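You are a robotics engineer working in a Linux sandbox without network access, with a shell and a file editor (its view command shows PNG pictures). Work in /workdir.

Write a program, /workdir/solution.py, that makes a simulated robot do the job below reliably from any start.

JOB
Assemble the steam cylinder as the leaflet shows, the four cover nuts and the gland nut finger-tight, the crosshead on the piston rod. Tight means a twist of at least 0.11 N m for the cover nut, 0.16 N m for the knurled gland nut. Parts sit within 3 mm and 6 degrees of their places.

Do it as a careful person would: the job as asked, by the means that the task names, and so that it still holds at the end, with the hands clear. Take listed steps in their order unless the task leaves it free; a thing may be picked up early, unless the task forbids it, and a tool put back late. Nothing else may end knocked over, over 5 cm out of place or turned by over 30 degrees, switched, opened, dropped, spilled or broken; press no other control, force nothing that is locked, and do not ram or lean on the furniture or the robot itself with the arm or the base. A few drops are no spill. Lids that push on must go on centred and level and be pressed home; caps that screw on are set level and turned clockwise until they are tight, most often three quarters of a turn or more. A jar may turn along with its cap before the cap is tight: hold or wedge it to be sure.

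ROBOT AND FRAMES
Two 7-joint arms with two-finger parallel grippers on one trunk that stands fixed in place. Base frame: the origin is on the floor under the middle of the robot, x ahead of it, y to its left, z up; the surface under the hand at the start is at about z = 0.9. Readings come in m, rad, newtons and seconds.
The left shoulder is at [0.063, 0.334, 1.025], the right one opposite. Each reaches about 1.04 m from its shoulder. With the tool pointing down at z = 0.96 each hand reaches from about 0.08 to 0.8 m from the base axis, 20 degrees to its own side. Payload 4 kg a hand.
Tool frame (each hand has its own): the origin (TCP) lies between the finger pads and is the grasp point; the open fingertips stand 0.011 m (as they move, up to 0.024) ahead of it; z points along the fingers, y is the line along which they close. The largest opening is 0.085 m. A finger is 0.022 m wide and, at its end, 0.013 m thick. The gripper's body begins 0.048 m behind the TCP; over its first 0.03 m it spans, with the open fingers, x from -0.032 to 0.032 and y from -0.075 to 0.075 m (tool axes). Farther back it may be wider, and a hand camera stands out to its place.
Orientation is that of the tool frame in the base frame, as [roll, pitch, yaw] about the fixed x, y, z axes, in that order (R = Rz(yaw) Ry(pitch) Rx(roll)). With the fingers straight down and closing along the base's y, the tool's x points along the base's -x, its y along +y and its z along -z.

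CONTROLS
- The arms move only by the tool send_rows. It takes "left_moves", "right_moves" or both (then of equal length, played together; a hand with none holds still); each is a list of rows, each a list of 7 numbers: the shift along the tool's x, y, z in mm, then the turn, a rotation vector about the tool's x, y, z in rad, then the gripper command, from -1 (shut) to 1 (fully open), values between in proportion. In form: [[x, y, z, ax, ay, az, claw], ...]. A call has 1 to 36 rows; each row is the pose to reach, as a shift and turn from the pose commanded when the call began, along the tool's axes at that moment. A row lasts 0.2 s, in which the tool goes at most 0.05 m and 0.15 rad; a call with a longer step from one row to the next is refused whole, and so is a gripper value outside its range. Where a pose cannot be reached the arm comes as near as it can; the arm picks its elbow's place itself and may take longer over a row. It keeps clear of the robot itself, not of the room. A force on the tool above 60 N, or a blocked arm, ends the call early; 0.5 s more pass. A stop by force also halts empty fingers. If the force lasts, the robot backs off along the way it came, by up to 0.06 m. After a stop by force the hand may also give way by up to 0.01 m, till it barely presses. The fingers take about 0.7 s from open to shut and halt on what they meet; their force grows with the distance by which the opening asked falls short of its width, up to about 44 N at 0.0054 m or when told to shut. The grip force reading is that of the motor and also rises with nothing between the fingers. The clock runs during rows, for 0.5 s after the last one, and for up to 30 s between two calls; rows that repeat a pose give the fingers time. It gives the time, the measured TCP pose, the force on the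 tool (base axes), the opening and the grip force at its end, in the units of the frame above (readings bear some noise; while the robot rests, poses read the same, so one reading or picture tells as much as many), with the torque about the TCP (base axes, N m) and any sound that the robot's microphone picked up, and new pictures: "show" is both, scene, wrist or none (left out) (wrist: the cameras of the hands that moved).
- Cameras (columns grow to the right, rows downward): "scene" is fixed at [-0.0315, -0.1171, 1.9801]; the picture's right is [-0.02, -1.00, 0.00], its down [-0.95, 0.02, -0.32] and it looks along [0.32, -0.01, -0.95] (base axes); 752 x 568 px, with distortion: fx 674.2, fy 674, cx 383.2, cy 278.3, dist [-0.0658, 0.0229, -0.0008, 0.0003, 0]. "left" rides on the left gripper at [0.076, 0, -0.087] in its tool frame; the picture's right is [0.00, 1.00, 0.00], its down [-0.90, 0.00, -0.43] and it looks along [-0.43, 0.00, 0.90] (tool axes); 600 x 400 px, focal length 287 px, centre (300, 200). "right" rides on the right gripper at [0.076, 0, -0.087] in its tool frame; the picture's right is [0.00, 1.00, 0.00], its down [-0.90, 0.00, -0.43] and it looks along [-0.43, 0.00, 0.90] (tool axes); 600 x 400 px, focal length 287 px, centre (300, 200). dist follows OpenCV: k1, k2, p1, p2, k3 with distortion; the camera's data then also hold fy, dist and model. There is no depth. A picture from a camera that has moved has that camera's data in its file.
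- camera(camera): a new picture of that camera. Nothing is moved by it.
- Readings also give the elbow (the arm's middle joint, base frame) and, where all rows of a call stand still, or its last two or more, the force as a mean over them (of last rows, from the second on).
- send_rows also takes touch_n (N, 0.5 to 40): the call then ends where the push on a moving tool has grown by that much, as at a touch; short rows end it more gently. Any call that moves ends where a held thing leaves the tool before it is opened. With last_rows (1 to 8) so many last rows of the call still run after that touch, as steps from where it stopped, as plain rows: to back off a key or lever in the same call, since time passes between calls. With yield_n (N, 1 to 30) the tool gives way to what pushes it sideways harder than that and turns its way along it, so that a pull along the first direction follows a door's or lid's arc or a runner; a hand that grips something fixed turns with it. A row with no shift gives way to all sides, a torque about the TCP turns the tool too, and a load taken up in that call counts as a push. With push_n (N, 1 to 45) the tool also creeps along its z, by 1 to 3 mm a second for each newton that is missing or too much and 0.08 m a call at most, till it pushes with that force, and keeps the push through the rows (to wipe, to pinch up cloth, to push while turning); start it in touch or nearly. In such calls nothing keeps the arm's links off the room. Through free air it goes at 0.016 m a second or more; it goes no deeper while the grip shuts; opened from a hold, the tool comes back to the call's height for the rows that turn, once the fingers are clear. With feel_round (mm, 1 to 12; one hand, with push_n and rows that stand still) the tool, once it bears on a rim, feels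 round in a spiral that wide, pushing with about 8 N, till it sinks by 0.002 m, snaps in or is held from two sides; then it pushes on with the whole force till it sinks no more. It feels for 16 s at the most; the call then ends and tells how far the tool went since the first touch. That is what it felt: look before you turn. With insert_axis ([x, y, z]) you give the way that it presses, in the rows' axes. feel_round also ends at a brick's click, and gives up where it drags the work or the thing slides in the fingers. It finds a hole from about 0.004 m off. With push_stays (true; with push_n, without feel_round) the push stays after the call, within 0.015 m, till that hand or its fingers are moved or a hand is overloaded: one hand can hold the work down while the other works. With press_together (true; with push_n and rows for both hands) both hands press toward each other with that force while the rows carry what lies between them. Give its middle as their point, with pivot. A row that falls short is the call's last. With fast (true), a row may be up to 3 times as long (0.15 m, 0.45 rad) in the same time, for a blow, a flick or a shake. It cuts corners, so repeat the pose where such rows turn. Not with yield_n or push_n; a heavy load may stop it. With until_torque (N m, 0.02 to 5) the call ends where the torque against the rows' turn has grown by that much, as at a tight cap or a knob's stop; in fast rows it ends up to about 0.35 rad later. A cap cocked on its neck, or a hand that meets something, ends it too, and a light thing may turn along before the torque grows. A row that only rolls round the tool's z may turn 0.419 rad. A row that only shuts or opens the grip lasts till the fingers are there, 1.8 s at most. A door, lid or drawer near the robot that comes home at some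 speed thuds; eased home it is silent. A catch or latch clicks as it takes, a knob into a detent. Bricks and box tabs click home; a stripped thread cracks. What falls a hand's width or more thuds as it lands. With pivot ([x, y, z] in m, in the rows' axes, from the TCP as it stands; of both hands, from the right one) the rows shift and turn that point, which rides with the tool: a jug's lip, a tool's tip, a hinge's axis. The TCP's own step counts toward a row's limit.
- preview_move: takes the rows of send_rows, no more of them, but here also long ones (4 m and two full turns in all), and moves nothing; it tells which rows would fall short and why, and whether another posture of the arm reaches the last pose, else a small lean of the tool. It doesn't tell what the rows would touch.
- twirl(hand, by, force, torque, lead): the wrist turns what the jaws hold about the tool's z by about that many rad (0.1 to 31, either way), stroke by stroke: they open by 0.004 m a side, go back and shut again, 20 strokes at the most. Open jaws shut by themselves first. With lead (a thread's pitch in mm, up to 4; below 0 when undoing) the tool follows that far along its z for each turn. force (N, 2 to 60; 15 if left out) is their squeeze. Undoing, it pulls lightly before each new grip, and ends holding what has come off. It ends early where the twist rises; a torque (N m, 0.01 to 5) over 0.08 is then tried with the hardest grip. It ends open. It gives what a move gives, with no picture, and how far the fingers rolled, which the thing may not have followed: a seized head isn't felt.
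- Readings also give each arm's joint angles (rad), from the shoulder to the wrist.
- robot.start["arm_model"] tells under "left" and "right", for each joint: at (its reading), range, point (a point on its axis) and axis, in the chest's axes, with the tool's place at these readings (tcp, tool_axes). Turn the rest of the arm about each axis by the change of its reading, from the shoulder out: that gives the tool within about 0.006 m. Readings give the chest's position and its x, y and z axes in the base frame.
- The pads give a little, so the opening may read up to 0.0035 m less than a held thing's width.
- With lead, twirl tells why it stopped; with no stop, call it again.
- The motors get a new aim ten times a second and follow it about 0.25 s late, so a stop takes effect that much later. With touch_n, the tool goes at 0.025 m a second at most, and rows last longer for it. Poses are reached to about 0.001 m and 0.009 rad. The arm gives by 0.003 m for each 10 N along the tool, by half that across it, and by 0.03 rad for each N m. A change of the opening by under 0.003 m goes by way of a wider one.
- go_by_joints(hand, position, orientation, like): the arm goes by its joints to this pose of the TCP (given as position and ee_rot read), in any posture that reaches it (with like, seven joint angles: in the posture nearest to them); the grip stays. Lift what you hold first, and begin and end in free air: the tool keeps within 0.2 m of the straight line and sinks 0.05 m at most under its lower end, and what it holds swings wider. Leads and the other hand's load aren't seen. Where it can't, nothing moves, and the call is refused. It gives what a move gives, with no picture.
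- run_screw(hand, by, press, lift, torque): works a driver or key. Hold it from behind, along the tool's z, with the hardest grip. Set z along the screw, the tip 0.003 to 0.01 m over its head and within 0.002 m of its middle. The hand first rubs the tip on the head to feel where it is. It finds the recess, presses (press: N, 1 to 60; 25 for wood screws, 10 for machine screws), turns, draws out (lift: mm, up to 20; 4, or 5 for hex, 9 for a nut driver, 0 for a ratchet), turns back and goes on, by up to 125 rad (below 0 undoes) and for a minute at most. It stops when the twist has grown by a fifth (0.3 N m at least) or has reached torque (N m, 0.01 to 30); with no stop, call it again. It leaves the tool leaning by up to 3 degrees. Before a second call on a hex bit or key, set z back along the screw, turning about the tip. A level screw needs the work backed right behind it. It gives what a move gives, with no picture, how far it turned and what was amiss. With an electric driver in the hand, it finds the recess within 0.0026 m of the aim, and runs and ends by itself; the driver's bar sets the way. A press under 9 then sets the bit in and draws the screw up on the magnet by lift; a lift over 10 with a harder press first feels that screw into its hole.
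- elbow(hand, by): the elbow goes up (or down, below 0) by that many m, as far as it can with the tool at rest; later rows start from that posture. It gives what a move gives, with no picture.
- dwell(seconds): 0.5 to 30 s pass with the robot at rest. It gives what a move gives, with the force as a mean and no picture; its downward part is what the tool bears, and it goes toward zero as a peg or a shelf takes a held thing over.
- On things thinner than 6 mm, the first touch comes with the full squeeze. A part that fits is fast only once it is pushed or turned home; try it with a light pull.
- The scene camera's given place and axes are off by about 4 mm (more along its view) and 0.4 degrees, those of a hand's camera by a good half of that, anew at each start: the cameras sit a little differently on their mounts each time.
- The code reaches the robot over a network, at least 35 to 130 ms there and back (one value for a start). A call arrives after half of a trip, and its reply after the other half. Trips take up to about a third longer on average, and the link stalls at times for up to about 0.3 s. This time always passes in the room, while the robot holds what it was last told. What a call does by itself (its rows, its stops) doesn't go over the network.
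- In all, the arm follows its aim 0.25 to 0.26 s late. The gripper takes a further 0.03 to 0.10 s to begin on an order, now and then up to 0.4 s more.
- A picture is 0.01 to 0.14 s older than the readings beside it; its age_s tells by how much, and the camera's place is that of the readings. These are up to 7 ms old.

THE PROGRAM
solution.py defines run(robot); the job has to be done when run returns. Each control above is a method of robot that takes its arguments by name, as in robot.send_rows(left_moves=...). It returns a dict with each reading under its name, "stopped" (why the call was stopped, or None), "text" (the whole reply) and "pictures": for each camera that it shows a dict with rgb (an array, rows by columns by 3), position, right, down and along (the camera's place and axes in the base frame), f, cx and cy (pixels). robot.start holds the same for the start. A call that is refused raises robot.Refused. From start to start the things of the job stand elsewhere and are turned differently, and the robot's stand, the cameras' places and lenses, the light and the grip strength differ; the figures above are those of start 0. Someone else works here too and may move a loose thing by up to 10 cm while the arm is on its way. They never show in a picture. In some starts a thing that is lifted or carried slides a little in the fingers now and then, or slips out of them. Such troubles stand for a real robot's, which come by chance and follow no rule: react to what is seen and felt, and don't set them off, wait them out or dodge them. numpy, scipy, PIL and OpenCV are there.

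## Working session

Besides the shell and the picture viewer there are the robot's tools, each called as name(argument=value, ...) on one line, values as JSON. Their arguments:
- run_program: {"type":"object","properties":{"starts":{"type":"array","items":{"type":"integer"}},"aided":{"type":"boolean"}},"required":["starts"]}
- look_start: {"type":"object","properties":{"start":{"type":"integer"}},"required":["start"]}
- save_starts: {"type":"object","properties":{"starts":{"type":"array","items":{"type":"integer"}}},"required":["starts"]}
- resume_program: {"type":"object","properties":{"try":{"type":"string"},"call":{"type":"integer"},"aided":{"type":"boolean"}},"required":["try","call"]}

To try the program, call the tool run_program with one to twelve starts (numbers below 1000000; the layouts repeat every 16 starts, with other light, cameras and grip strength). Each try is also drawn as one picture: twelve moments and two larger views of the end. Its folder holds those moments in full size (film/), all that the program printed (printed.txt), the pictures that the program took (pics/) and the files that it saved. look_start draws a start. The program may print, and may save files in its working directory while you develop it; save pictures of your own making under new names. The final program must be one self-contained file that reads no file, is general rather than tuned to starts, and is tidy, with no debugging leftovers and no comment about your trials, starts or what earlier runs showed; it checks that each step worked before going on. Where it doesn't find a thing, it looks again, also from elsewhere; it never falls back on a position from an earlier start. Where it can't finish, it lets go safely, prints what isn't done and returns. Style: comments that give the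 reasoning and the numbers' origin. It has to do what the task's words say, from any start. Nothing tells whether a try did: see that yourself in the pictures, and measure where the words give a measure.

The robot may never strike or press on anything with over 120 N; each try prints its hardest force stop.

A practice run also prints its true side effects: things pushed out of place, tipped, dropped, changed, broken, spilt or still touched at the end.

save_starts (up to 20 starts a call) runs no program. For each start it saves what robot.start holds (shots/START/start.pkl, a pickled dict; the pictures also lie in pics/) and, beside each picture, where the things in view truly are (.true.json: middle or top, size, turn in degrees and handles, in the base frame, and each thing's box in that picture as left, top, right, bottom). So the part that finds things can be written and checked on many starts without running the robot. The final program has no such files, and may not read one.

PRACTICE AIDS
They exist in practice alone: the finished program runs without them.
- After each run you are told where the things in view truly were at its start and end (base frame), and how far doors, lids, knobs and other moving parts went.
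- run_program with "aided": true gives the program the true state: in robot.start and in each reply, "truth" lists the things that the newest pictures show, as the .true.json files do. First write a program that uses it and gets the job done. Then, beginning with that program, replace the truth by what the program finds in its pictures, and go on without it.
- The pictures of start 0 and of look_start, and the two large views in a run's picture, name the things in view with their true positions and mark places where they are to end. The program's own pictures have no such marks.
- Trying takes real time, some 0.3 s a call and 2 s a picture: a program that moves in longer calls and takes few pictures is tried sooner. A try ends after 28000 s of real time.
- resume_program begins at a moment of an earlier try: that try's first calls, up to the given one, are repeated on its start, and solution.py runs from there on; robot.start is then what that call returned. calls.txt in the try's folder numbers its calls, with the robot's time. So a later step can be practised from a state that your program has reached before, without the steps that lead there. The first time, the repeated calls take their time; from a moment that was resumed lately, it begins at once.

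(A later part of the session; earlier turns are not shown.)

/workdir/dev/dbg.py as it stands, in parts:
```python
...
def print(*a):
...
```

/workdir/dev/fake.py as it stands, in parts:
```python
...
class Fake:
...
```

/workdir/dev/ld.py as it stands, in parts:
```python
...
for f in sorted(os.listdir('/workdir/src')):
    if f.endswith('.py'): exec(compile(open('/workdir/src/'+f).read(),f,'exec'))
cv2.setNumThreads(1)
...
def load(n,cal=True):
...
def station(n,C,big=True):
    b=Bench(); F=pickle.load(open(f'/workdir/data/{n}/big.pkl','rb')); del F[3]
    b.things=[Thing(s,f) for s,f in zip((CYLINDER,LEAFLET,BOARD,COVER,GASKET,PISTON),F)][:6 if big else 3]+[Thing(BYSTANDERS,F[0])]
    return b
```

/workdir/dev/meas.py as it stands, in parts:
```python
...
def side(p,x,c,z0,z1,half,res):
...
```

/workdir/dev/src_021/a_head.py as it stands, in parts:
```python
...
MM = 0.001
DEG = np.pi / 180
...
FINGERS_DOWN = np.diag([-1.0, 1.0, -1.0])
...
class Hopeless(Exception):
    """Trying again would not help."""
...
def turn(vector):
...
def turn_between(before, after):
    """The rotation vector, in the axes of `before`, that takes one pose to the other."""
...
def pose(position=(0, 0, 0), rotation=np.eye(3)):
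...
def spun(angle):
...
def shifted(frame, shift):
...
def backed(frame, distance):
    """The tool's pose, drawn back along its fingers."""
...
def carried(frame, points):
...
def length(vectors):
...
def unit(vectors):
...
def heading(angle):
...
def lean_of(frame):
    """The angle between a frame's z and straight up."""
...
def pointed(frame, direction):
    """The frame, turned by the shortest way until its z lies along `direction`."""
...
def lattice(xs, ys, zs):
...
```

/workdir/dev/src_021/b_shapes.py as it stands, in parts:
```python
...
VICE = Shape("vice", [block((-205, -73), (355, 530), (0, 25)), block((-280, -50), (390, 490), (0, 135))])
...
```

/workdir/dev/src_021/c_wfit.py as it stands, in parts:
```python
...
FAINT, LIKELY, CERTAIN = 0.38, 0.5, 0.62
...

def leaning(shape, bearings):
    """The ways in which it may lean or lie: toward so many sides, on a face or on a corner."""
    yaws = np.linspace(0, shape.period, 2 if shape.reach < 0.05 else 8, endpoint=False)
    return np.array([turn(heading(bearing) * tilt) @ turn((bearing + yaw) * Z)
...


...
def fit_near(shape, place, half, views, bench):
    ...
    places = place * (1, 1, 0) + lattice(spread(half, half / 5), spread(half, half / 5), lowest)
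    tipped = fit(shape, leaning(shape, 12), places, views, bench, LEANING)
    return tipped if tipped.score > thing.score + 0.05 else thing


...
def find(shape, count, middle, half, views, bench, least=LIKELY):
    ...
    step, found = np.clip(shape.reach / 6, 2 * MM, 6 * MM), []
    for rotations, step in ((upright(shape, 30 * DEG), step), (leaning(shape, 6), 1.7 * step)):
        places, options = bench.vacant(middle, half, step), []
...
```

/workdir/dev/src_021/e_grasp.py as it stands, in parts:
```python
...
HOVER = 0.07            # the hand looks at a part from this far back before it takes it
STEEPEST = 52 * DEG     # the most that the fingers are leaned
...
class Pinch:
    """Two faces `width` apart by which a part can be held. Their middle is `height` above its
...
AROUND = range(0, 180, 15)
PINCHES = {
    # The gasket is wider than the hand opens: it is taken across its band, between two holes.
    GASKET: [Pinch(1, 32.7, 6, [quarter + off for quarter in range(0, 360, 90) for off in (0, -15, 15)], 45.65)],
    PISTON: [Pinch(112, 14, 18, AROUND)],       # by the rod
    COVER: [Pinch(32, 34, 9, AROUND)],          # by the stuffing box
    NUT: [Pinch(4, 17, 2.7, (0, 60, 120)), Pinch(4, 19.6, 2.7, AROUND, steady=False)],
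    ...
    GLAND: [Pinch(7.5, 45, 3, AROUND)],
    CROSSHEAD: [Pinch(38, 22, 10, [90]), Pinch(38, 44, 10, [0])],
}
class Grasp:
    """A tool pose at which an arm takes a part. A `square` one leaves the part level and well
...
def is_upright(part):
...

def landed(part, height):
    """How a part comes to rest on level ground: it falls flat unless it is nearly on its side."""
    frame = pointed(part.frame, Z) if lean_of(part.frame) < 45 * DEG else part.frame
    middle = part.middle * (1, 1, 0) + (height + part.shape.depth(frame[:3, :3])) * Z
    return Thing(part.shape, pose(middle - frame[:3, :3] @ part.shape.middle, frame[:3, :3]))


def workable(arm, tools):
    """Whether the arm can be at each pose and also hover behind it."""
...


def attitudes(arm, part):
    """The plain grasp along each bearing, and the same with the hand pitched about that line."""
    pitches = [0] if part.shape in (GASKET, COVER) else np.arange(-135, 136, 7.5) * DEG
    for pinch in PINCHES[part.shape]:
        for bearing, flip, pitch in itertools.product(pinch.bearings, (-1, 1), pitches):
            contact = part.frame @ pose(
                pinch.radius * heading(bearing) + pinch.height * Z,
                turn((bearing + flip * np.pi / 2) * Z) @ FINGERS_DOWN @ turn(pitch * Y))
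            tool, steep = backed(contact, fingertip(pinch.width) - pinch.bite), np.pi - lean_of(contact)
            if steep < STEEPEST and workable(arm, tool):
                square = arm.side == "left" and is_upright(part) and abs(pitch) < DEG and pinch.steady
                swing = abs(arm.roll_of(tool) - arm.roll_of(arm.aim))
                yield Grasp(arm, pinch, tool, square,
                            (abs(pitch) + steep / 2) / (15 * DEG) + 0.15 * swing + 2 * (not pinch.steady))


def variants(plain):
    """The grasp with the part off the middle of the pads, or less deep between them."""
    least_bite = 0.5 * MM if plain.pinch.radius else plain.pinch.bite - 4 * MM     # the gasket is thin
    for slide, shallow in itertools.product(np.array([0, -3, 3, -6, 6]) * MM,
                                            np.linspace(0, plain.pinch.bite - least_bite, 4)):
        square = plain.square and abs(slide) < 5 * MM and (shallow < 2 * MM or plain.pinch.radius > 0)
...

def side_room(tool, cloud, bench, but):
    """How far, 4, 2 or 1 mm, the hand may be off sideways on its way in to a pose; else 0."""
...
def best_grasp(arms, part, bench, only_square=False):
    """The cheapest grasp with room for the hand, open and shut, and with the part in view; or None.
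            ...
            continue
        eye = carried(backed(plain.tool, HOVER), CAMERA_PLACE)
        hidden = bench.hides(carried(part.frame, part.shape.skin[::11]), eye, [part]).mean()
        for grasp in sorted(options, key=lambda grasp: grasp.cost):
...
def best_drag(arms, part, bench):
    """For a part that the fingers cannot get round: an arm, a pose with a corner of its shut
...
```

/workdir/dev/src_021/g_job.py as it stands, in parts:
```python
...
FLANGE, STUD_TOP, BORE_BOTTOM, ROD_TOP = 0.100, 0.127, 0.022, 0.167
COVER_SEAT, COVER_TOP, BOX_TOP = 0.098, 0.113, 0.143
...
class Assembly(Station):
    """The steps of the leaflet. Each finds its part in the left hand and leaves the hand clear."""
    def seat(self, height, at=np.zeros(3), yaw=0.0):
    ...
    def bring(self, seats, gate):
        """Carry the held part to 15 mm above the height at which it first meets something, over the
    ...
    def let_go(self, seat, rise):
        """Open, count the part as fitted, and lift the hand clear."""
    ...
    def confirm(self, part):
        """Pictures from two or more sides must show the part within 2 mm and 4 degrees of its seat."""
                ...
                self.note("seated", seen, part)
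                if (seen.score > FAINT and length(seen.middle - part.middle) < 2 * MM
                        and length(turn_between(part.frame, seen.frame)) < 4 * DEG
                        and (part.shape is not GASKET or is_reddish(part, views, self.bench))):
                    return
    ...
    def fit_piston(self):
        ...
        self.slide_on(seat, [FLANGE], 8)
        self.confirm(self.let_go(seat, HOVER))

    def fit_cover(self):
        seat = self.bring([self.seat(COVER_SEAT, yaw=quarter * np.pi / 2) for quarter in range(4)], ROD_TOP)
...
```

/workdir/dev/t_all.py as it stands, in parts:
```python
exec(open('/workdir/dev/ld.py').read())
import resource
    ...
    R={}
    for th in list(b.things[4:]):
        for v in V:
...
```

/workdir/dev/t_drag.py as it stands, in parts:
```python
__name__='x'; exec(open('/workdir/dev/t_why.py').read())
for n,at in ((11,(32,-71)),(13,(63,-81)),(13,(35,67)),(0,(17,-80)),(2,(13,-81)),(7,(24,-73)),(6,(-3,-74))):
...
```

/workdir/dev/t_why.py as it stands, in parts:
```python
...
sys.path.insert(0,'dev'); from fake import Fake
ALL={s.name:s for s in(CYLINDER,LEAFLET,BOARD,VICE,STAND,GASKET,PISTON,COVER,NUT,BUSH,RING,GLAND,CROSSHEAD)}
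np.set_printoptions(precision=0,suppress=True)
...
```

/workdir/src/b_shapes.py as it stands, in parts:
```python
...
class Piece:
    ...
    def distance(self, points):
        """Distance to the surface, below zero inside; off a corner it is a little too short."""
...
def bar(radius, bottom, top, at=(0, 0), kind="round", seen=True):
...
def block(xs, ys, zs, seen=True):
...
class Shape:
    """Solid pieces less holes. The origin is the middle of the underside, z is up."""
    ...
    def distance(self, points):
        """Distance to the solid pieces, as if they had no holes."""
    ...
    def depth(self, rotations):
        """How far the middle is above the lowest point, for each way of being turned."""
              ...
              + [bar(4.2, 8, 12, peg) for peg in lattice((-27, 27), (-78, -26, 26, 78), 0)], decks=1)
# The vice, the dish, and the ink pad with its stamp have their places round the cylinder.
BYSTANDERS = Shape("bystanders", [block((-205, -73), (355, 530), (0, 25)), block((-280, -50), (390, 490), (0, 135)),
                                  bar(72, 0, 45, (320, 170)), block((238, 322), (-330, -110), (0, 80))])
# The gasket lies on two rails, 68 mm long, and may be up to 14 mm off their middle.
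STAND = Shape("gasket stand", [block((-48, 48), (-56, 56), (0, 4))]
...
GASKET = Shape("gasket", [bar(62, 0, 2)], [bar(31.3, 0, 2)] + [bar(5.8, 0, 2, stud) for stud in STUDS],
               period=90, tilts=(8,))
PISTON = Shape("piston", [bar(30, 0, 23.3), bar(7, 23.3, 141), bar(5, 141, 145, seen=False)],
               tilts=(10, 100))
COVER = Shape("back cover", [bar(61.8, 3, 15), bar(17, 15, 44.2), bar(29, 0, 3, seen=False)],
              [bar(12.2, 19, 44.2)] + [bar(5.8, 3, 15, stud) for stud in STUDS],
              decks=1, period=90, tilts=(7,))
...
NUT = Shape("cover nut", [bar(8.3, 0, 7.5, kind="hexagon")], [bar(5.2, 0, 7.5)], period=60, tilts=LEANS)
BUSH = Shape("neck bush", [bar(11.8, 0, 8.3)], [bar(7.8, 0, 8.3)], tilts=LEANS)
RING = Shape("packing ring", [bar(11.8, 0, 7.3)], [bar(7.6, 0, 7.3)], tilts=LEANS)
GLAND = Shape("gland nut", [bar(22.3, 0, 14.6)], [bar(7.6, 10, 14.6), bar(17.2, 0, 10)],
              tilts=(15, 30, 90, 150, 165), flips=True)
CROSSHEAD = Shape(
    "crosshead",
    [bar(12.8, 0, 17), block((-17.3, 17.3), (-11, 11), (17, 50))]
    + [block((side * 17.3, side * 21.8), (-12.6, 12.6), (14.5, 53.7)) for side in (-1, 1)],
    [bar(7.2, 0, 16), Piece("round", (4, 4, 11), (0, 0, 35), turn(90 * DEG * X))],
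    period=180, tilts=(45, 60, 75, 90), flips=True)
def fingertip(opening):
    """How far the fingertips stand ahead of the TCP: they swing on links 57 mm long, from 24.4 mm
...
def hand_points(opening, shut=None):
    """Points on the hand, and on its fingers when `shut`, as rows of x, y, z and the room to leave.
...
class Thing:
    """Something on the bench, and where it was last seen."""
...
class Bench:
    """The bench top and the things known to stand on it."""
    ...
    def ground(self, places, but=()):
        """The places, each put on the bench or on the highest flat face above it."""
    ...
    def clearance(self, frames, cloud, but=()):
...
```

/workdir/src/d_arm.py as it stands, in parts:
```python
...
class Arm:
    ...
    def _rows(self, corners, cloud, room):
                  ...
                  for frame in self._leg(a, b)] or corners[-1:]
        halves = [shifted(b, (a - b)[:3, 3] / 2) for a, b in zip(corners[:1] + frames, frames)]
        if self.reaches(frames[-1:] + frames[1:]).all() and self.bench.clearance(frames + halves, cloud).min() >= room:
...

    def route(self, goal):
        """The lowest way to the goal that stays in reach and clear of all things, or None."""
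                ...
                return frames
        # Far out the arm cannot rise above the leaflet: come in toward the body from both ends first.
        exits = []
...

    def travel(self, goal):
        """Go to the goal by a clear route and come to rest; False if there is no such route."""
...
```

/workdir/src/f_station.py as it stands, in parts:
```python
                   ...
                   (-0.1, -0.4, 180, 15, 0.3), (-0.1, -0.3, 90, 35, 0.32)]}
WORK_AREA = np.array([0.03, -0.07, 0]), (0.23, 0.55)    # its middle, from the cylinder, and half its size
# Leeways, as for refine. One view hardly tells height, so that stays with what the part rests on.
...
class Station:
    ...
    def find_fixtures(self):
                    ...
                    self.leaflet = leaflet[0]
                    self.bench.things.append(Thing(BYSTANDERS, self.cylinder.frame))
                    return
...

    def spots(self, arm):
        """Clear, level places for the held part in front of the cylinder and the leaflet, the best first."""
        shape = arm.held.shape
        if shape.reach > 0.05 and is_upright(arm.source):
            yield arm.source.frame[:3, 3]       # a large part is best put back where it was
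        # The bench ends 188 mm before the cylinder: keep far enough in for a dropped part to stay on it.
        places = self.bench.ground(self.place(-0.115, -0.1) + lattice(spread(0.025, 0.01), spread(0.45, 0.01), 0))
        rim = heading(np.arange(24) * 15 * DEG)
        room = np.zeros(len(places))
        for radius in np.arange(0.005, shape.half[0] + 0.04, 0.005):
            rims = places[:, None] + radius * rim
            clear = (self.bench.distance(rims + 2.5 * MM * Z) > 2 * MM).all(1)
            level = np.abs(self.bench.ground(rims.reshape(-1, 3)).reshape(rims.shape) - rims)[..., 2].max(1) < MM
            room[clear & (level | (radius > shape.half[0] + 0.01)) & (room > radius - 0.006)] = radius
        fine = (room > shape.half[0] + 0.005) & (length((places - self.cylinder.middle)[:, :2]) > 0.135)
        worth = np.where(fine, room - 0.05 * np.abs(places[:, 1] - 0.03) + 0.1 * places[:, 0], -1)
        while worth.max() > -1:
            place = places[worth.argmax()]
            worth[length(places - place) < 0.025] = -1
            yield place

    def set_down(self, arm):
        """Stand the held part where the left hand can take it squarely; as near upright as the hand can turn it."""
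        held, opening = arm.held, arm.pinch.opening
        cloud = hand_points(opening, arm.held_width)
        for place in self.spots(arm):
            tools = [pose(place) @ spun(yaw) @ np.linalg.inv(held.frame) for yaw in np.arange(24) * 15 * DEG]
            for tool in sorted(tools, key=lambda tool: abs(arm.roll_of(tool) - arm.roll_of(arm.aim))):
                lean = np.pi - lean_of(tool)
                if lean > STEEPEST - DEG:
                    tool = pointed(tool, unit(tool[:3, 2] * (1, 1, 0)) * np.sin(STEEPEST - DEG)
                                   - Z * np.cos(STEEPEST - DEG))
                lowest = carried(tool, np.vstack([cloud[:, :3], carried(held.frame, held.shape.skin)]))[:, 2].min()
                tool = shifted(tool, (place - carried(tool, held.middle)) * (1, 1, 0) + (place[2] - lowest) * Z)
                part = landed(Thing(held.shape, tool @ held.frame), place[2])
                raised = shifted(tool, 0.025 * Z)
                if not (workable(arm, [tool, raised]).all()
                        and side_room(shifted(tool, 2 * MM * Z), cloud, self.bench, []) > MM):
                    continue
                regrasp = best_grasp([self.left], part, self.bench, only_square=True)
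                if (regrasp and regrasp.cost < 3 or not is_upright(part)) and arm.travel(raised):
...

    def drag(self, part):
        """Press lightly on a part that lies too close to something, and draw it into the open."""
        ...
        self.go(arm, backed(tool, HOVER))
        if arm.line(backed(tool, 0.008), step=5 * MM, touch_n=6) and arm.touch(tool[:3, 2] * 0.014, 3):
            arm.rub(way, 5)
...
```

```bash
cd /workdir; cat > dev/ed.py <<'E'
def sub(f, a, b, n=1):
    s=open(f).read(); assert s.count(a)>=1, (f,a); assert n!=1 or s.count(a)==1,(f,a,s.count(a)); open(f,'w').write(s.replace(a,b))
def cut(f, a, b, new):
    s=open(f).read(); i=s.index(a); j=s.index(b,i) if b else len(s); open(f,'w').write(s[:i]+new+s[j:])
A,B,C,W,D,E,F,G=['/workdir/src/'+f+'.py' for f in 'a_head b_shapes c_view c_wfit d_arm e_grasp f_station g_job'.split()]
E
python3 - <<'E'
exec(open('dev/ed.py').read())
cut(B,'# The vice, the dish,','# The gasket lies on two','''# These have their fixed places round the cylinder, and are given in its frame.
BYSTANDERS = [Shape("vice", [block((-205, -73), (355, 530), (0, 25)), block((-280, -50), (390, 490), (0, 135))]),
              Shape("dish", [bar(72, 0, 45, (320, 170))]),
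              Shape("ink pad and stamp", [block((238, 322), (-330, -110), (0, 80))])]
''')
sub(B,'tilts=(10, 100))','tilts=(10, 101.6))')
sub(F,'self.bench.things.append(Thing(BYSTANDERS, self.cylinder.frame))','self.bench.things += [Thing(shape, self.cylinder.frame) for shape in BYSTANDERS]')
sub('dev/ld.py','[Thing(BYSTANDERS,F[0])]','[Thing(s,F[0]) for s in BYSTANDERS]')
sub('dev/t_why.py','BOARD,VICE,','BOARD,*BYSTANDERS,')
sub('dev/t_all.py','b.things[4:]','b.things[6:]')
cut(D,'''        halves = [shifted(b, (a - b)[:3, 3] / 2) for a, b in zip(corners[:1]''','    def route(','''        poses = np.array(frames + [shifted(b, (a - b)[:3, 3] / 2) for a, b in zip(corners[:1] + frames, frames)])
        # At speed the hand cuts corners, so away from both ends it needs more room.
        away = np.min([length(poses[:, :3, 3] - end[:3, 3]) for end in (corners[0], corners[-1])], 0)
        room = np.minimum(room + np.maximum(away - 0.03, 0) / 8, 0.018)
        if self.reaches(frames[-1:] + frames[1:]).all() and (self.bench.clearance(poses, cloud) >= room).all():
            return frames
        return None

''')
sub(W,'''def leaning(shape, bearings):
    """The ways in which it may lean or lie: toward so many sides, on a face or on a corner."""
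''','''def leaning(shape, fineness):
    """The ways in which it may lean or lie, on a face or on a corner, and toward more sides the longer it is."""
    bearings = fineness * max(6, int(shape.half[2] / (3 * MM)))
''')
sub(W,'leaning(shape, 12)','leaning(shape, 2)'); sub(W,'leaning(shape, 6)','leaning(shape, 1)')
sub(E,'''    PISTON: [Pinch(112, 14, 18, AROUND)],       # by the rod
''','''    # By the rod; if the piston lies, close to its heavy end.
    PISTON: [Pinch(112, 14, 18, AROUND), Pinch(47, 14, 9, AROUND, steady=False)],
''')
sub(E,'''    CROSSHEAD: [Pinch(38, 22, 10, [90]), Pinch(38, 44, 10, [0])],''','''    # Fingers that come aslant meet the crosshead's slippers, which are wider than its body.
    CROSSHEAD: [Pinch(38, 22, 10, [90]), Pinch(38, 44, 10, [0]), Pinch(34, 25.2, 10, [90], steady=False)],''')
cut(E,'def landed(part, height):','def workable(','''def landed(part, height):
    """How a part comes to rest when it is let go on level ground."""
    frame = pointed(part.frame, Z) if lean_of(part.frame) < part.shape.rights else part.frame
    middle = part.middle * (1, 1, 0) + (height + part.shape.depth(frame[:3, :3])) * Z
    return Thing(part.shape, pose(middle - frame[:3, :3] @ part.shape.middle, frame[:3, :3]))


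''')
cut(E,'def attitudes(arm, part):','def variants(','''def attitudes(arm, part):
    """The plain grasp along each bearing, and the same with the hand pitched about that line."""
    shape = part.shape
    for pinch in PINCHES[shape]:
        # A tall part would swing in its usual pinch, or reach into the palm, if the hand were pitched.
        plain_only = shape in (GASKET, COVER) or (pinch.steady and shape.height > 0.05 and pinch.width < 0.03)
        pitches = [0] if plain_only else np.arange(-135, 136, 7.5) * DEG
        for bearing, flip, pitch in itertools.product(pinch.bearings, (-1, 1), pitches):
            contact = part.frame @ pose(
                pinch.radius * heading(bearing) + pinch.height * Z,
                turn((bearing + flip * np.pi / 2) * Z) @ FINGERS_DOWN @ turn(pitch * Y))
            tool, steep = backed(contact, fingertip(pinch.width) - pinch.bite), np.pi - lean_of(contact)
            if steep < STEEPEST and workable(arm, tool):
                square = arm.side == "left" and is_upright(part) and abs(pitch) < DEG and pinch.steady
                swing = abs(arm.roll_of(tool) - arm.roll_of(arm.aim))
                stands = abs(pitch) < STEEPEST + shape.rights - 2 * DEG     # it can be stood up in one go
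                yield Grasp(arm, pinch, tool, square, (abs(pitch) + steep / 2) / (15 * DEG) + 0.15 * swing
                            + 2 * (not pinch.steady) + 4 * (not stands))


''')
sub(E,'''        eye = carried(backed(plain.tool, HOVER), CAMERA_PLACE)
''','''        if part.distance(carried(plain.tool, cloud[cloud[:, 2] < -0.03, :3])).min() < 3 * MM:
            continue                # behind the pads, the hand must not touch the part either
        eye = carried(backed(plain.tool, HOVER), CAMERA_PLACE)
''')
cut(F,'    def spots(self, arm):','    def drag(self, part):','''    def spots(self, arm):
        """Clear places on the bench for the held part, the best first."""
        shape = arm.held.shape
        if shape.reach > 0.05 and is_upright(arm.source) and arm.source.frame[2, 3] < self.bench.height + 0.02:
            yield arm.source.frame[:3, 3]       # a large part is best put back where it was
        cell = 5 * MM
        xs, ys = np.arange(BENCH_FRONT, 0.2, cell), np.arange(-0.55, 0.35, cell)
        places = self.place(0, 0) + lattice(xs, ys, 0)
        free = (self.bench.distance(places + 2.5 * MM * Z) > 2 * MM).reshape(len(xs), len(ys))
        free[0] = False
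        room = cv2.distanceTransform(free.astype(np.uint8), cv2.DIST_L2, 5).ravel() * cell
        edge = places[:, 0] - places[0, 0]
        # Room round it counts most; then a short way, the left hand's own side, and being far
        # enough from the bench's edge for a dropped part to stay on it.
        worth = (np.minimum(room, shape.reach + 0.04) - 0.04 * length(places - arm.tool[:3, 3])
                 - 0.1 * np.maximum(0.05 - places[:, 1], 0) + 0.2 * np.minimum(edge, 0.1))
        worth[(room < shape.half[0] + cell) | (edge < 0.045)
              | (length((places - self.cylinder.middle)[:, :2]) < 0.135)] = -1
        while worth.max() > -1:
            place = places[worth.argmax()]
            worth[length(places - place) < 0.025] = -1
            yield place

    def laid(self, arm, place, yaw):
        """The tool pose that puts the held part on a place: upright if the hand can lean that far,
        else as near to it as will let the part right itself or bring it off its head, else as it lay."""
        held = arm.held
        tool = spun(yaw) @ np.linalg.inv(held.frame)
        short = np.pi - lean_of(tool) - (STEEPEST - DEG)
        if short > held.shape.rights and lean_of(arm.source.frame) < 110 * DEG:
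            tool = spun(yaw) @ arm.source.frame @ np.linalg.inv(held.frame)
        elif short > 0:
            tool = pointed(tool, unit(tool[:3, 2] * (1, 1, 0)) * np.sin(STEEPEST - DEG) - Z * np.cos(STEEPEST - DEG))
        points = np.vstack([hand_points(arm.pinch.opening, arm.held_width)[:, :3],
                            carried(held.frame, held.shape.skin)])
        return shifted(tool, place - np.r_[carried(tool, held.middle)[:2], carried(tool, points)[:, 2].min()])

    def set_down(self, arm):
        """Put the held part where the left hand can take it squarely."""
        held, cloud = arm.held, hand_points(arm.pinch.opening, arm.held_width)
        for place in self.spots(arm):
            tools = np.array([self.laid(arm, place, yaw) for yaw in np.arange(24) * 15 * DEG])
            tools = tools[workable(arm, tools) & workable(arm, tools + pose(0.025 * Z) - pose())]
            for tool in sorted(tools, key=lambda tool: abs(arm.roll_of(tool) - arm.roll_of(arm.aim))):
                part = landed(Thing(held.shape, tool @ held.frame), place[2])
                if (side_room(shifted(tool, 2 * MM * Z), cloud, self.bench, []) < 2 * MM
                        or self.bench.distance(carried(part.frame, held.shape.skin) + 4 * MM * Z).min() < 2 * MM):
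                    continue
                regrasp = best_grasp([self.left], part, self.bench, only_square=is_upright(part))
                if regrasp and regrasp.cost < (3 if regrasp.square else 22) and arm.travel(shifted(tool, 0.025 * Z)):
                    arm.check_hold()
                    arm.touch(-0.033 * Z, 3 + 60 * held.shape.reach)
                    self.note("put")
                    arm.check_hold()
                    arm.release()
                    self.note("put")
                    self.bench.things.append(part)
                    arm.withdraw(HOVER)
                    self.note("put")
                    return part
        raise Hopeless(f"there is no free place to set the {held.shape.name} down")

''')
sub(F,'''WORK_AREA = ''','''BENCH_FRONT = -0.188    # the bench's edge, from the cylinder
WORK_AREA = ''')
sub(F,'arm.touch(tool[:3, 2] * 0.014, 3):','arm.touch(tool[:3, 2] * 0.024, 3):')
sub(G,'''                if (seen.score > FAINT and length(seen.middle - part.middle) < 2 * MM
                        and length(turn_between(part.frame, seen.frame)) < 4 * DEG
''','''                askew = turn_between(part.frame, seen.frame)[:3 if part.shape.period else 2]
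                if (seen.score > FAINT and length(seen.middle - part.middle) < 2 * MM and length(askew) < 4 * DEG
''')
sub(G,'''        self.confirm(self.let_go(seat, HOVER))
''','''        self.confirm(self.let_go(seat, HOVER))
        self.bench.headroom = self.bench.height + CROSSHEAD.height + 0.015
''')
E
cat > dev/t_plan.py <<'E'
# plan coverage: each part of each layout, grasp + route from park, + set-down plan
exec(open('/workdir/dev/t_why.py').read().split("if __name__")[0])
def job_of(n):
    r=Fake(n); j=Assembly(r); b=j.bench
    b.things=[Thing(ALL[nm],f) for nm,f in pickle.load(open(f'data/{n}/things.pkl','rb'))]
    j.cylinder=b.things[0]; b.things+=[Thing(s,j.cylinder.frame) for s in BYSTANDERS[1:] if all(t.shape is not s for t in b.things)]
    r.elbow=lambda **k: dict(r.r)
    for a in j.arms[::-1]: a.unfold(); a.park()
    return j
def rel(j,p): return f"{p.shape.name.split()[-1]}{((p.middle-j.cylinder.frame[:3,3])/MM).round().astype(int).tolist()}T{lean_of(p.frame)/DEG:.0f}"
def fake_take(j,part,g):
    arm=j.use(g.arm); arm.opening=g.pinch.opening
    if not arm.travel(backed(g.tool,HOVER)): return False
    arm.opening=g.pinch.width; arm.grip(g.pinch.width)
    arm.held=Thing(part.shape,np.linalg.inv(g.tool)@part.frame); arm.pinch,arm.held_width,arm.source=g.pinch,arm.width,part; j.bench.things.remove(part); return True
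def move(j,part,out,force=False):
    for k in range(4):
        g=best_grasp([j.left],part,j.bench,only_square=True)
        if g and g.cost<=7.5 and not force: return part,g
        force=False
        g=best_grasp(j.arms,part,j.bench)
        if g is None or (g.cost>16 and part.shape.height<.02):
            pl=best_drag(j.arms,part,j.bench)
            out.append(f'{rel(j,part)} DRAG {g and round(g.cost)} '+('NOPLAN' if not pl else f'{pl[0].side} '+('' if j.use(pl[0]).route(backed(pl[1],HOVER)) else 'NOROUTE'))); return None,None
        s=f'{rel(j,part)} {g.arm.side[0]}{g.cost:.0f}'
        if not fake_take(j,part,g): out.append(s+' NOROUTE'); return None,None
        try: part=j.set_down(g.arm)
        except Hopeless: out.append(s+' NOSPOT'); g.arm.held=None; return None,None
        out.append(s+'>'+rel(j,part))
    out.append('LOOP'); return None,None
if __name__=='__main__':
  for n in map(int,sys.argv[1:]):
    t=time.time(); j=job_of(n); out=[]
    for sh in (GASKET,PISTON,None,COVER,NUT,NUT,NUT,NUT,BUSH,RING,RING,GLAND,CROSSHEAD):
        if sh is None:
            j.bench.headroom=.9+CROSSHEAD.height+.015
            cov=Bench()
            for p in sorted(j.loose(),key=lambda p:-length(p.middle-j.cylinder.middle)):
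                cov.things=j.bench.things+[Thing(COVER,j.seat(COVER_SEAT))]
                if p.shape is not COVER and length((p.middle-j.cylinder.middle)[:2])<.16:
                    g=best_grasp([j.left],p,cov,only_square=True)
                    if g is None or g.cost>5:
                        if move(j,p,out,True)[0] is None and p in j.bench.things: j.bench.things.remove(p)
            continue
        if not j.loose(sh): continue
        part,g=move(j,j.locate(sh),out)
        if part is None:
            continue
        if not fake_take(j,part,g): out.append(rel(j,part)+' NOROUTE'); continue
        h={GASKET:FLANGE,PISTON:BORE_BOTTOM,COVER:COVER_SEAT}.get(sh,.14); gate=STUD_TOP if sh in(GASKET,PISTON) else ROD_TOP
        j.sight_held=lambda *a:True
        try: seat=j.bring([j.seat(h,yaw=y*np.pi/2) for y in range(4)],gate)
        except Trouble as e: out.append(str(e))
        j.left.held=None
        if sh in(GASKET,PISTON,COVER): p=Thing(sh,seat); j.bench.things.append(p); j.fitted.append(p)
    print(n,round(time.time()-t),'s',round(j.left.robot.r['time']),' | '.join(out),flush=True)
E
cat dev/par.sh; (python3 dev/t_plan.py 0 1 2 3 4 5 6 7 > /tmp/a.txt 2>&1 & python3 dev/t_plan.py 8 9 10 11 12 13 14 15 > /tmp/b.txt 2>&1; wait); cat /tmp/a.txt /tmp/b.txt
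```

```text
#!/bin/bash
# usage: par.sh script [args] : runs layouts 0-7 and 8-15 side by side
python3 $1 0 1 2 3 4 5 6 7 > /tmp/a.txt 2>&1 & python3 $1 8 9 10 11 12 13 14 15 > /tmp/b.txt 2>&1; wait; cat /tmp/a.txt /tmp/b.txt
0 16 s 189 ring[17, -80, 10]T45 l11>ring[192, -25, 4]T0 | nut[-129, -531, 4]T0 r6>nut[-88, 125, 4]T0 | nut[-70, -475, 7]T0 r6>nut[147, -30, 7]T0 | crosshead[-45, -379, 27]T0 r6>crosshead[152, -30, 27]T0
1 17 s 148 nut[-114, 5, 4]T0 r6>nut[-128, -45, 4]T0 | bush[16, -103, 4]T0 l1>bush[132, 45, 4]T0 | ring[136, -79, 4]T0 NOROUTE | crosshead[-133, -530, 27]T0 r6>crosshead[-88, -435, 27]T0
2 24 s 125 nut[13, -81, 9]T59 l15>nut[132, -75, 4]T0 | nut[132, -75, 4]T0 NOROUTE | nut[132, -75, 4]T0 NOROUTE | nut[132, -75, 4]T0 NOROUTE | nut[132, -75, 4]T0 NOROUTE | crosshead[-18, -182, 25]T57 r11>crosshead[-78, -435, 27]T0
3 20 s 103 nut[92, -107, 4]T0 l11>nut[127, -70, 4]T0 | nut[-5, -110, 4]T0 l0>nut[137, -5, 4]T0 | there is no clear way to the cylinder with the back cover | nut[127, -70, 4]T0 NOROUTE | nut[127, -70, 4]T0 NOROUTE | nut[127, -70, 4]T0 NOROUTE
4 29 s 196 ring[22, -109, 4]T0 l0>ring[127, -90, 4]T0 | nut[-32, -280, 4]T0 r13>nut[137, -25, 4]T0 | ring[-66, -421, 4]T0 r6>ring[132, -80, 4]T0 | nut[-127, -459, 8]T0 r6>nut[147, -75, 7]T0
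5 20 s 231 nut[-67, 67, 14]T0 r9>nut[-88, 125, 4]T0 | nut[-32, -235, 4]T0 l10>nut[137, 5, 4]T0 | nut[-68, -499, 4]T0 r6>nut[-88, 125, 4]T0 | ring[-43, -396, 4]T0 r6>ring[137, -55, 4]T0 | nut[-139, -414, 7]T0 r6>nut[-88, 145, 7]T0 | crosshead[-61, -339, 35]T0 r6>crosshead[-108, 145, 27]T0
6 39 s 208 nut[-3, -73, 14]T0 l11>nut[132, -80, 4]T0 | nut[-66, -517, 4]T0 r6>nut[162, -80, 4]T0 | ring[-60, -446, 3]T0 r6>ring[162, -80, 4]T0 | nut[-154, -417, 7]T0 r7>nut[152, -75, 7]T0 | there is no clear way to the cylinder with the gland nut
7 59 s 128 nut[-25, -108, 4]T0 l1>nut[127, -70, 4]T0 | bush[25, -73, 14]T0 l12>bush[137, 0, 4]T0 | nut[127, -70, 4]T0 NOROUTE | nut[127, -70, 4]T0 NOROUTE | nut[127, -70, 4]T0 NOROUTE | nut[-100, -490, 7]T0 r6>nut[-63, -420, 7]T0
8 17 s 212 bush[32, 107, 5]T0 l0>bush[32, 135, 4]T0 | nut[-80, -463, 4]T0 r6>nut[132, -30, 4]T0 | ring[-106, -392, 4]T0 r6>ring[132, -30, 4]T0 | ring[-31, -479, 4]T0 r6>ring[132, -30, 4]T0 | nut[-140, -493, 7]T0 r6>nut[147, -30, 7]T0
9 41 s 195 nut[19, -113, 4]T0 l0>nut[187, -75, 4]T0 | bush[-111, -24, 4]T0 l4>bush[-88, 130, 4]T0 | nut[-9, 72, 14]T0 l13>nut[-13, 135, 4]T0 | nut[-35, -233, 8]T26 r9>nut[-138, -20, 4]T0 | nut[-34, -308, 4]T0 r12>nut[-138, -20, 4]T0
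10 26 s 168 nut[-68, -121, 9]T46 l13>nut[122, -95, 4]T0 | nut[5, -111, 4]T0 l0>nut[162, -45, 4]T0 | nut[98, -1, 4]T0 l10>nut[132, 85, 4]T0 | nut[122, -95, 4]T0 l8>nut[122, -90, 4]T0 | nut[-148, -515, 4]T0 r6>nut[-128, -70, 4]T0
11 47 s 121 nut[78, -119, 4]T0 l13>nut[142, -95, 4]T0 | nut[89, -63, 4]T0 l10>nut[132, -30, 4]T0 | bush[32, -71, 14]T0 DRAG None left  | nut[142, -95, 4]T0 NOROUTE | nut[142, -95, 4]T0 NOROUTE | nut[-124, -529, 7]T0 r6>nut[-63, -475, 7]T0
12 32 s 185 nut[62, -38, 14]T0 l14>nut[137, -20, 4]T0 | nut[-116, -522, 4]T0 r6>nut[-128, -70, 4]T0 | bush[-54, -423, 4]T0 r6>bush[-128, -70, 4]T0 | crosshead[-42, -490, 27]T0 r6>crosshead[-128, -70, 27]T0
13 21 s 154 nut[62, -81, 9]T45 DRAG None left  | nut[35, 67, 14]T0 DRAG None left  | nut[-93, -352, 12]T0 r6>nut[157, 20, 4]T0 | nut[-89, -407, 7]T0 r6>nut[152, 20, 7]T0 | crosshead[-95, -477, 27]T0 r6>crosshead[157, 20, 27]T0
14 18 s 161 ring[-57, -91, 4]T0 l7>ring[137, -20, 4]T0 | nut[-97, -20, 4]T0 r10>nut[-138, -15, 4]T0 | nut[-89, -440, 7]T0 r6>nut[-88, -430, 7]T0 | crosshead[142, -92, 27]T0 l8>crosshead[157, -65, 27]T0
Traceback (most recent call last):
  File "/workdir/dev/t_plan.py", line 49, in <module>
    if not fake_take(j,part,g): out.append(rel(j,part)+' NOROUTE'); continue
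           ~~~~~~~~~^^^^^^^^^^
  File "/workdir/dev/t_plan.py", line 12, in fake_take
    arm=j.use(g.arm); arm.opening=g.pinch.opening
  File "f_station.py", line 40, in use
    if p.shape is not COVER and length((p.middle-j.cylinder.middle)[:2])<.16:
    ^^^^^^^^^^^^^^^^^^^^^^^^^^^^^^^^^^^^^^^^^^^^^^
  File "d_arm.py", line 306, in park
Trouble: the right arm has no clear way back
```

```bash
cd /workdir; python3 - <<'E'
exec(open('dev/ed.py').read())
sub(D,'''        # At speed the hand cuts corners, so away from both ends it needs more room.
        away = np.min([length(poses[:, :3, 3] - end[:3, 3]) for end in (corners[0], corners[-1])], 0)
        room = np.minimum(room + np.maximum(away - 0.03, 0) / 8, 0.018)
''','''        # At speed the hand cuts corners, so it needs more room once it is no longer over either end.
        away = np.min([length(poses[:, :2, 3] - end[:2, 3]) for end in (corners[0], corners[-1])], 0)
        room = np.minimum(room + np.maximum(away - 0.05, 0) / 8, 0.018)
''')
cut(D,'''        # Far out the arm cannot rise above the leaflet''','    def travel(','''        exits = [self._way_out(end, heights, cloud, room) for end in ends]
        return self._rows([self.aim, *exits[0], *exits[1][::-1], goal], cloud, room) if all(exits) else None

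    def _way_out(self, end, heights, cloud, room):
        """Corners from a pose to one high up near the body, or None. Far out the arm cannot rise
        above the leaflet, and in a tight place the hand has to back out before it may turn."""
        for first, height, aside in itertools.product((end, backed(end, 0.06), shifted(end, 0.08 * Z)),
                                                      heights, (0, 0.12, -0.12)):
            corners = [first, self._raised(first, height),
                       self._raised(pose((0.27, end[1, 3] + aside, HIGH), FINGERS_DOWN), HIGH, end)]
            if self._rows([end, *corners], cloud, room):
                return corners
        return None

''')
sub(F,'''        worth[(room < shape.half[0] + cell) | (edge < 0.045)
              | (length((places - self.cylinder.middle)[:, :2]) < 0.135)] = -1
''','''        # Close to the cylinder the hand has no room, and behind it on the right the leaflet is in the way.
        x, y, _ = (places - self.cylinder.middle).T
        worth[(room < shape.half[0] + cell) | (edge < 0.045) | (np.hypot(x, y) < 0.135) | ((x > 0) & (y < 0.1))] = -1
''')
sub('dev/t_plan.py',"        j.left.held=None\n","        j.left.held=None; j.left.withdraw(.03)\n")
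sub('dev/t_plan.py',"out.append(rel(j,part)+' NOROUTE'); continue","out.append(rel(j,part)+' NOROUTE'); j.bench.things.remove(part); continue")
E
dev/par.sh dev/t_plan.py
```

```text
0 17 s 206 ring[17, -80, 10]T45 l11>ring[-8, 135, 4]T0 | nut[-129, -531, 4]T0 r6>nut[-88, 125, 4]T0 | nut[-70, -475, 7]T0 r6>nut[-88, 145, 7]T0 | crosshead[-45, -379, 27]T0 r6>crosshead[-83, 150, 27]T0
1 15 s 156 nut[-114, 5, 4]T0 r6>nut[-128, -45, 4]T0 | bush[16, -103, 4]T0 l1>bush[127, 100, 4]T0 | ring[136, -79, 4]T0 NOROUTE | crosshead[-133, -530, 27]T0 r6>crosshead[-88, -435, 27]T0
2 14 s 192 nut[13, -81, 9]T59 l15>nut[122, 100, 4]T0 | nut[-152, -505, 4]T0 r8>nut[-123, -75, 4]T0 | crosshead[-18, -182, 25]T57 r11>crosshead[-78, -435, 27]T0
3 16 s 146 nut[92, -107, 4]T0 l11>nut[127, 100, 4]T0 | nut[-5, -110, 4]T0 l0>nut[-38, 130, 4]T0 | nut[-32, -305, 4]T0 l9>nut[127, 100, 4]T0
4 25 s 188 ring[22, -109, 4]T0 l0>ring[157, 105, 4]T0 | nut[-32, -280, 4]T0 r13>nut[-88, 125, 4]T0 | ring[-66, -421, 4]T0 r6>ring[-128, -70, 4]T0 | nut[-127, -459, 8]T0 r6>nut[-123, 115, 7]T0
5 21 s 239 nut[-67, 67, 14]T0 r9>nut[-88, 125, 4]T0 | nut[-32, -235, 4]T0 l10>nut[-38, 130, 4]T0 | nut[-68, -499, 4]T0 r6>nut[-88, 125, 4]T0 | ring[-43, -396, 4]T0 r6>ring[-88, 130, 4]T0 | nut[-139, -414, 7]T0 r6>nut[-88, 145, 7]T0 | crosshead[-61, -339, 35]T0 r6>crosshead[-108, 145, 27]T0
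6 18 s 197 nut[-3, -73, 14]T0 l11>nut[-38, 130, 4]T0 | nut[-66, -517, 4]T0 r6>nut[-138, -10, 4]T0 | ring[-60, -446, 3]T0 r6>ring[-128, -70, 4]T0 | nut[-154, -417, 7]T0 r7>nut[-123, 115, 7]T0
7 45 s 154 nut[-25, -108, 4]T0 l1>nut[-38, 130, 4]T0 | bush[25, -73, 14]T0 l12>bush[132, 105, 4]T0 | nut[-100, -490, 7]T0 r6>nut[-63, -420, 7]T0
8 17 s 228 bush[32, 107, 5]T0 l0>bush[32, 135, 4]T0 | nut[-80, -463, 4]T0 r6>nut[-88, 125, 4]T0 | ring[-106, -392, 4]T0 r6>ring[-88, 130, 4]T0 | ring[-31, -479, 4]T0 r6>ring[-88, 130, 4]T0 | nut[-140, -493, 7]T0 r6>nut[-88, 145, 7]T0
9 32 s 194 nut[19, -113, 4]T0 l0>nut[127, 100, 4]T0 | bush[-111, -24, 4]T0 l3>bush[-88, 130, 4]T0 | nut[-9, 72, 14]T0 l13>nut[-13, 135, 4]T0 | nut[-35, -233, 8]T26 r9>nut[-138, -20, 4]T0 | nut[-34, -308, 4]T0 r12>nut[-138, -20, 4]T0
10 22 s 165 nut[-68, -121, 9]T46 l13>nut[-88, 125, 4]T0 | nut[5, -111, 4]T0 l0>nut[37, 130, 4]T0 | nut[98, -1, 4]T0 l10>nut[127, 100, 4]T0 | nut[-148, -515, 4]T0 r6>nut[-128, -70, 4]T0
11 48 s 172 nut[78, -119, 4]T0 l13>nut[157, 105, 4]T0 | nut[89, -63, 4]T0 l10>nut[-13, 135, 4]T0 | bush[32, -71, 14]T0 DRAG None left  | nut[-128, -359, 10]T46 r15>nut[-128, -70, 4]T0 | nut[-124, -529, 7]T0 r6>nut[-63, -475, 7]T0
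12 31 s 195 nut[62, -38, 14]T0 l14>nut[117, 105, 4]T0 | nut[-116, -522, 4]T0 r6>nut[-128, -70, 4]T0 | bush[-54, -423, 4]T0 r6>bush[-128, -70, 4]T0 | crosshead[-42, -490, 27]T0 r6>crosshead[-128, -70, 27]T0
13 20 s 166 nut[62, -81, 9]T45 DRAG None left  | nut[35, 67, 14]T0 DRAG None left  | nut[-93, -352, 12]T0 r6>nut[-88, 125, 4]T0 | nut[-89, -407, 7]T0 r6>nut[-88, 145, 7]T0 | crosshead[-95, -477, 27]T0 r6>crosshead[-88, 150, 27]T0
14 16 s 172 ring[-57, -91, 4]T0 l7>ring[-88, 130, 4]T0 | nut[-97, -20, 4]T0 r10>nut[-138, -15, 4]T0 | nut[-89, -440, 7]T0 r6>nut[-88, -430, 7]T0 | crosshead[142, -92, 27]T0 l8>crosshead[147, 105, 27]T0
15 14 s 199 ring[-110, 22, 4]T0 l0>ring[-88, 130, 4]T0 | bush[28, -103, 4]T0 l0>bush[122, 105, 4]T0 | nut[-62, -445, 4]T0 r6>nut[-23, 135, 4]T0 | ring[152, -96, 4]T0 r7 NOROUTE | nut[-141, -490, 7]T0 r6>nut[-88, 145, 7]T0 | crosshead[-76, -393, 13]T90 r13>crosshead[147, 105, 27]T0
```

```bash
cd /workdir; cat > /tmp/t.py <<'E'
exec(open('/workdir/dev/t_plan.py').read().split("if __name__")[0])
np.set_printoptions(precision=2,suppress=True)
for n,at in((1,(136,-79)),(15,(152,-96))):
    j=job_of(n); b=j.bench; C=j.cylinder.frame; b.headroom=.969
    p=min(j.loose(),key=lambda p:length((p.middle-C[:3,3])[:2]/MM-at))
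    b.things=[t for t in b.things if t.shape not in(GASKET,PISTON,COVER)]+[Thing(COVER,j.seat(COVER_SEAT)),Thing(PISTON,j.seat(BORE_BOTTOM))]
    g=best_grasp([j.left],p,b,True) or best_grasp(j.arms,p,b); arm=g.arm; arm.opening=g.pinch.opening
    h=backed(g.tool,HOVER); print(n,C[:3,3],arm.side,g.cost,h[:3,3],h[:3,0],arm.joints(h)[0]/DEG,b.clearance([h],arm.cloud())/MM)
    for z in(1.0,1.04,1.08,1.12,1.17):
        r=arm._raised(h,z); print('  ',z,r[:3,3],arm.reaches(r),arm.joints(r)[0]/DEG,b.clearance([r],arm.cloud())/MM)
E
python3 /tmp/t.py
```

```text
Traceback (most recent call last):
  File "/tmp/t.py", line 1, in <module>
    exec(open('/workdir/dev/t_plan.py').read().split("if __name__")[0])
    ~~~~^^^^^^^^^^^^^^^^^^^^^^^^^^^^^^^^^^^^^^^^^^^^^^^^^^^^^^^^^^^^^^^
  File "<string>", line 2
    exec(open('/workdir/dev/t_why.py').read().split("
                                                    ^
SyntaxError: unterminated string literal (detected at line 2)
```

```bash
cd /workdir; sed -i 's|open(./workdir/dev/t_plan.py.).read().split("if __name__")\[0\]|open("/workdir/dev/t_plan.py").read().split("\\nif __name__")[0]|' /tmp/t.py; python3 /tmp/t.py
```

```text
1 [0.36 0.23 0.9 ] left 0.5362590685270704 [0.49 0.15 1.  ] [0.78 0.63 0.  ] [ 22.59  24.     0.    85.37   0.    70.63 -61.55] [15.57]
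   1.0 [0.49 0.15 1.  ] True [ 22.58  23.79   0.    84.8    0.    71.41 -61.55] [13.72]
   1.04 [0.49 0.15 1.04] True [ 22.58  22.35   0.    79.47  -0.    78.18 -61.55] [5.94]
   1.08 [0.49 0.15 1.08] True [ 22.58  21.54   0.    73.32  -0.    85.14 -61.55] [6.64]
   1.12 [0.49 0.15 1.12] True [ 22.58  21.41   0.    66.21   0.    92.38 -61.55] [10.34]
   1.17 [0.49 0.15 1.17] True [ 22.58  22.39   0.    55.54  -0.   102.07 -61.55] [259.19]
15 [0.46 0.03 0.9 ] right 7.206193521473397 [ 0.61 -0.06  1.  ] [-0.  1. -0.] [25.86 44.5   0.   49.14  0.   86.36 64.29] [6.48]
   1.0 [ 0.61 -0.06  1.  ] True [25.86 44.46  0.   48.37 -0.   87.17 64.29] [6.48]
   1.04 [ 0.61 -0.06  1.04] True [25.86 44.58  0.   40.84 -0.   94.58 64.29] [1.5]
   1.08 [ 0.61 -0.06  1.08] True [ 25.86  46.03   0.    30.6   -0.   103.37  64.29] [2.2]
   1.12 [ 0.59 -0.07  1.12] True [ 25.86  43.74   0.    27.56  -0.   108.7   64.29] [13.93]
   1.17 [ 0.55 -0.09  1.17] True [ 25.86  38.11   0.    28.71  -0.   113.18  64.29] [18.58]
```

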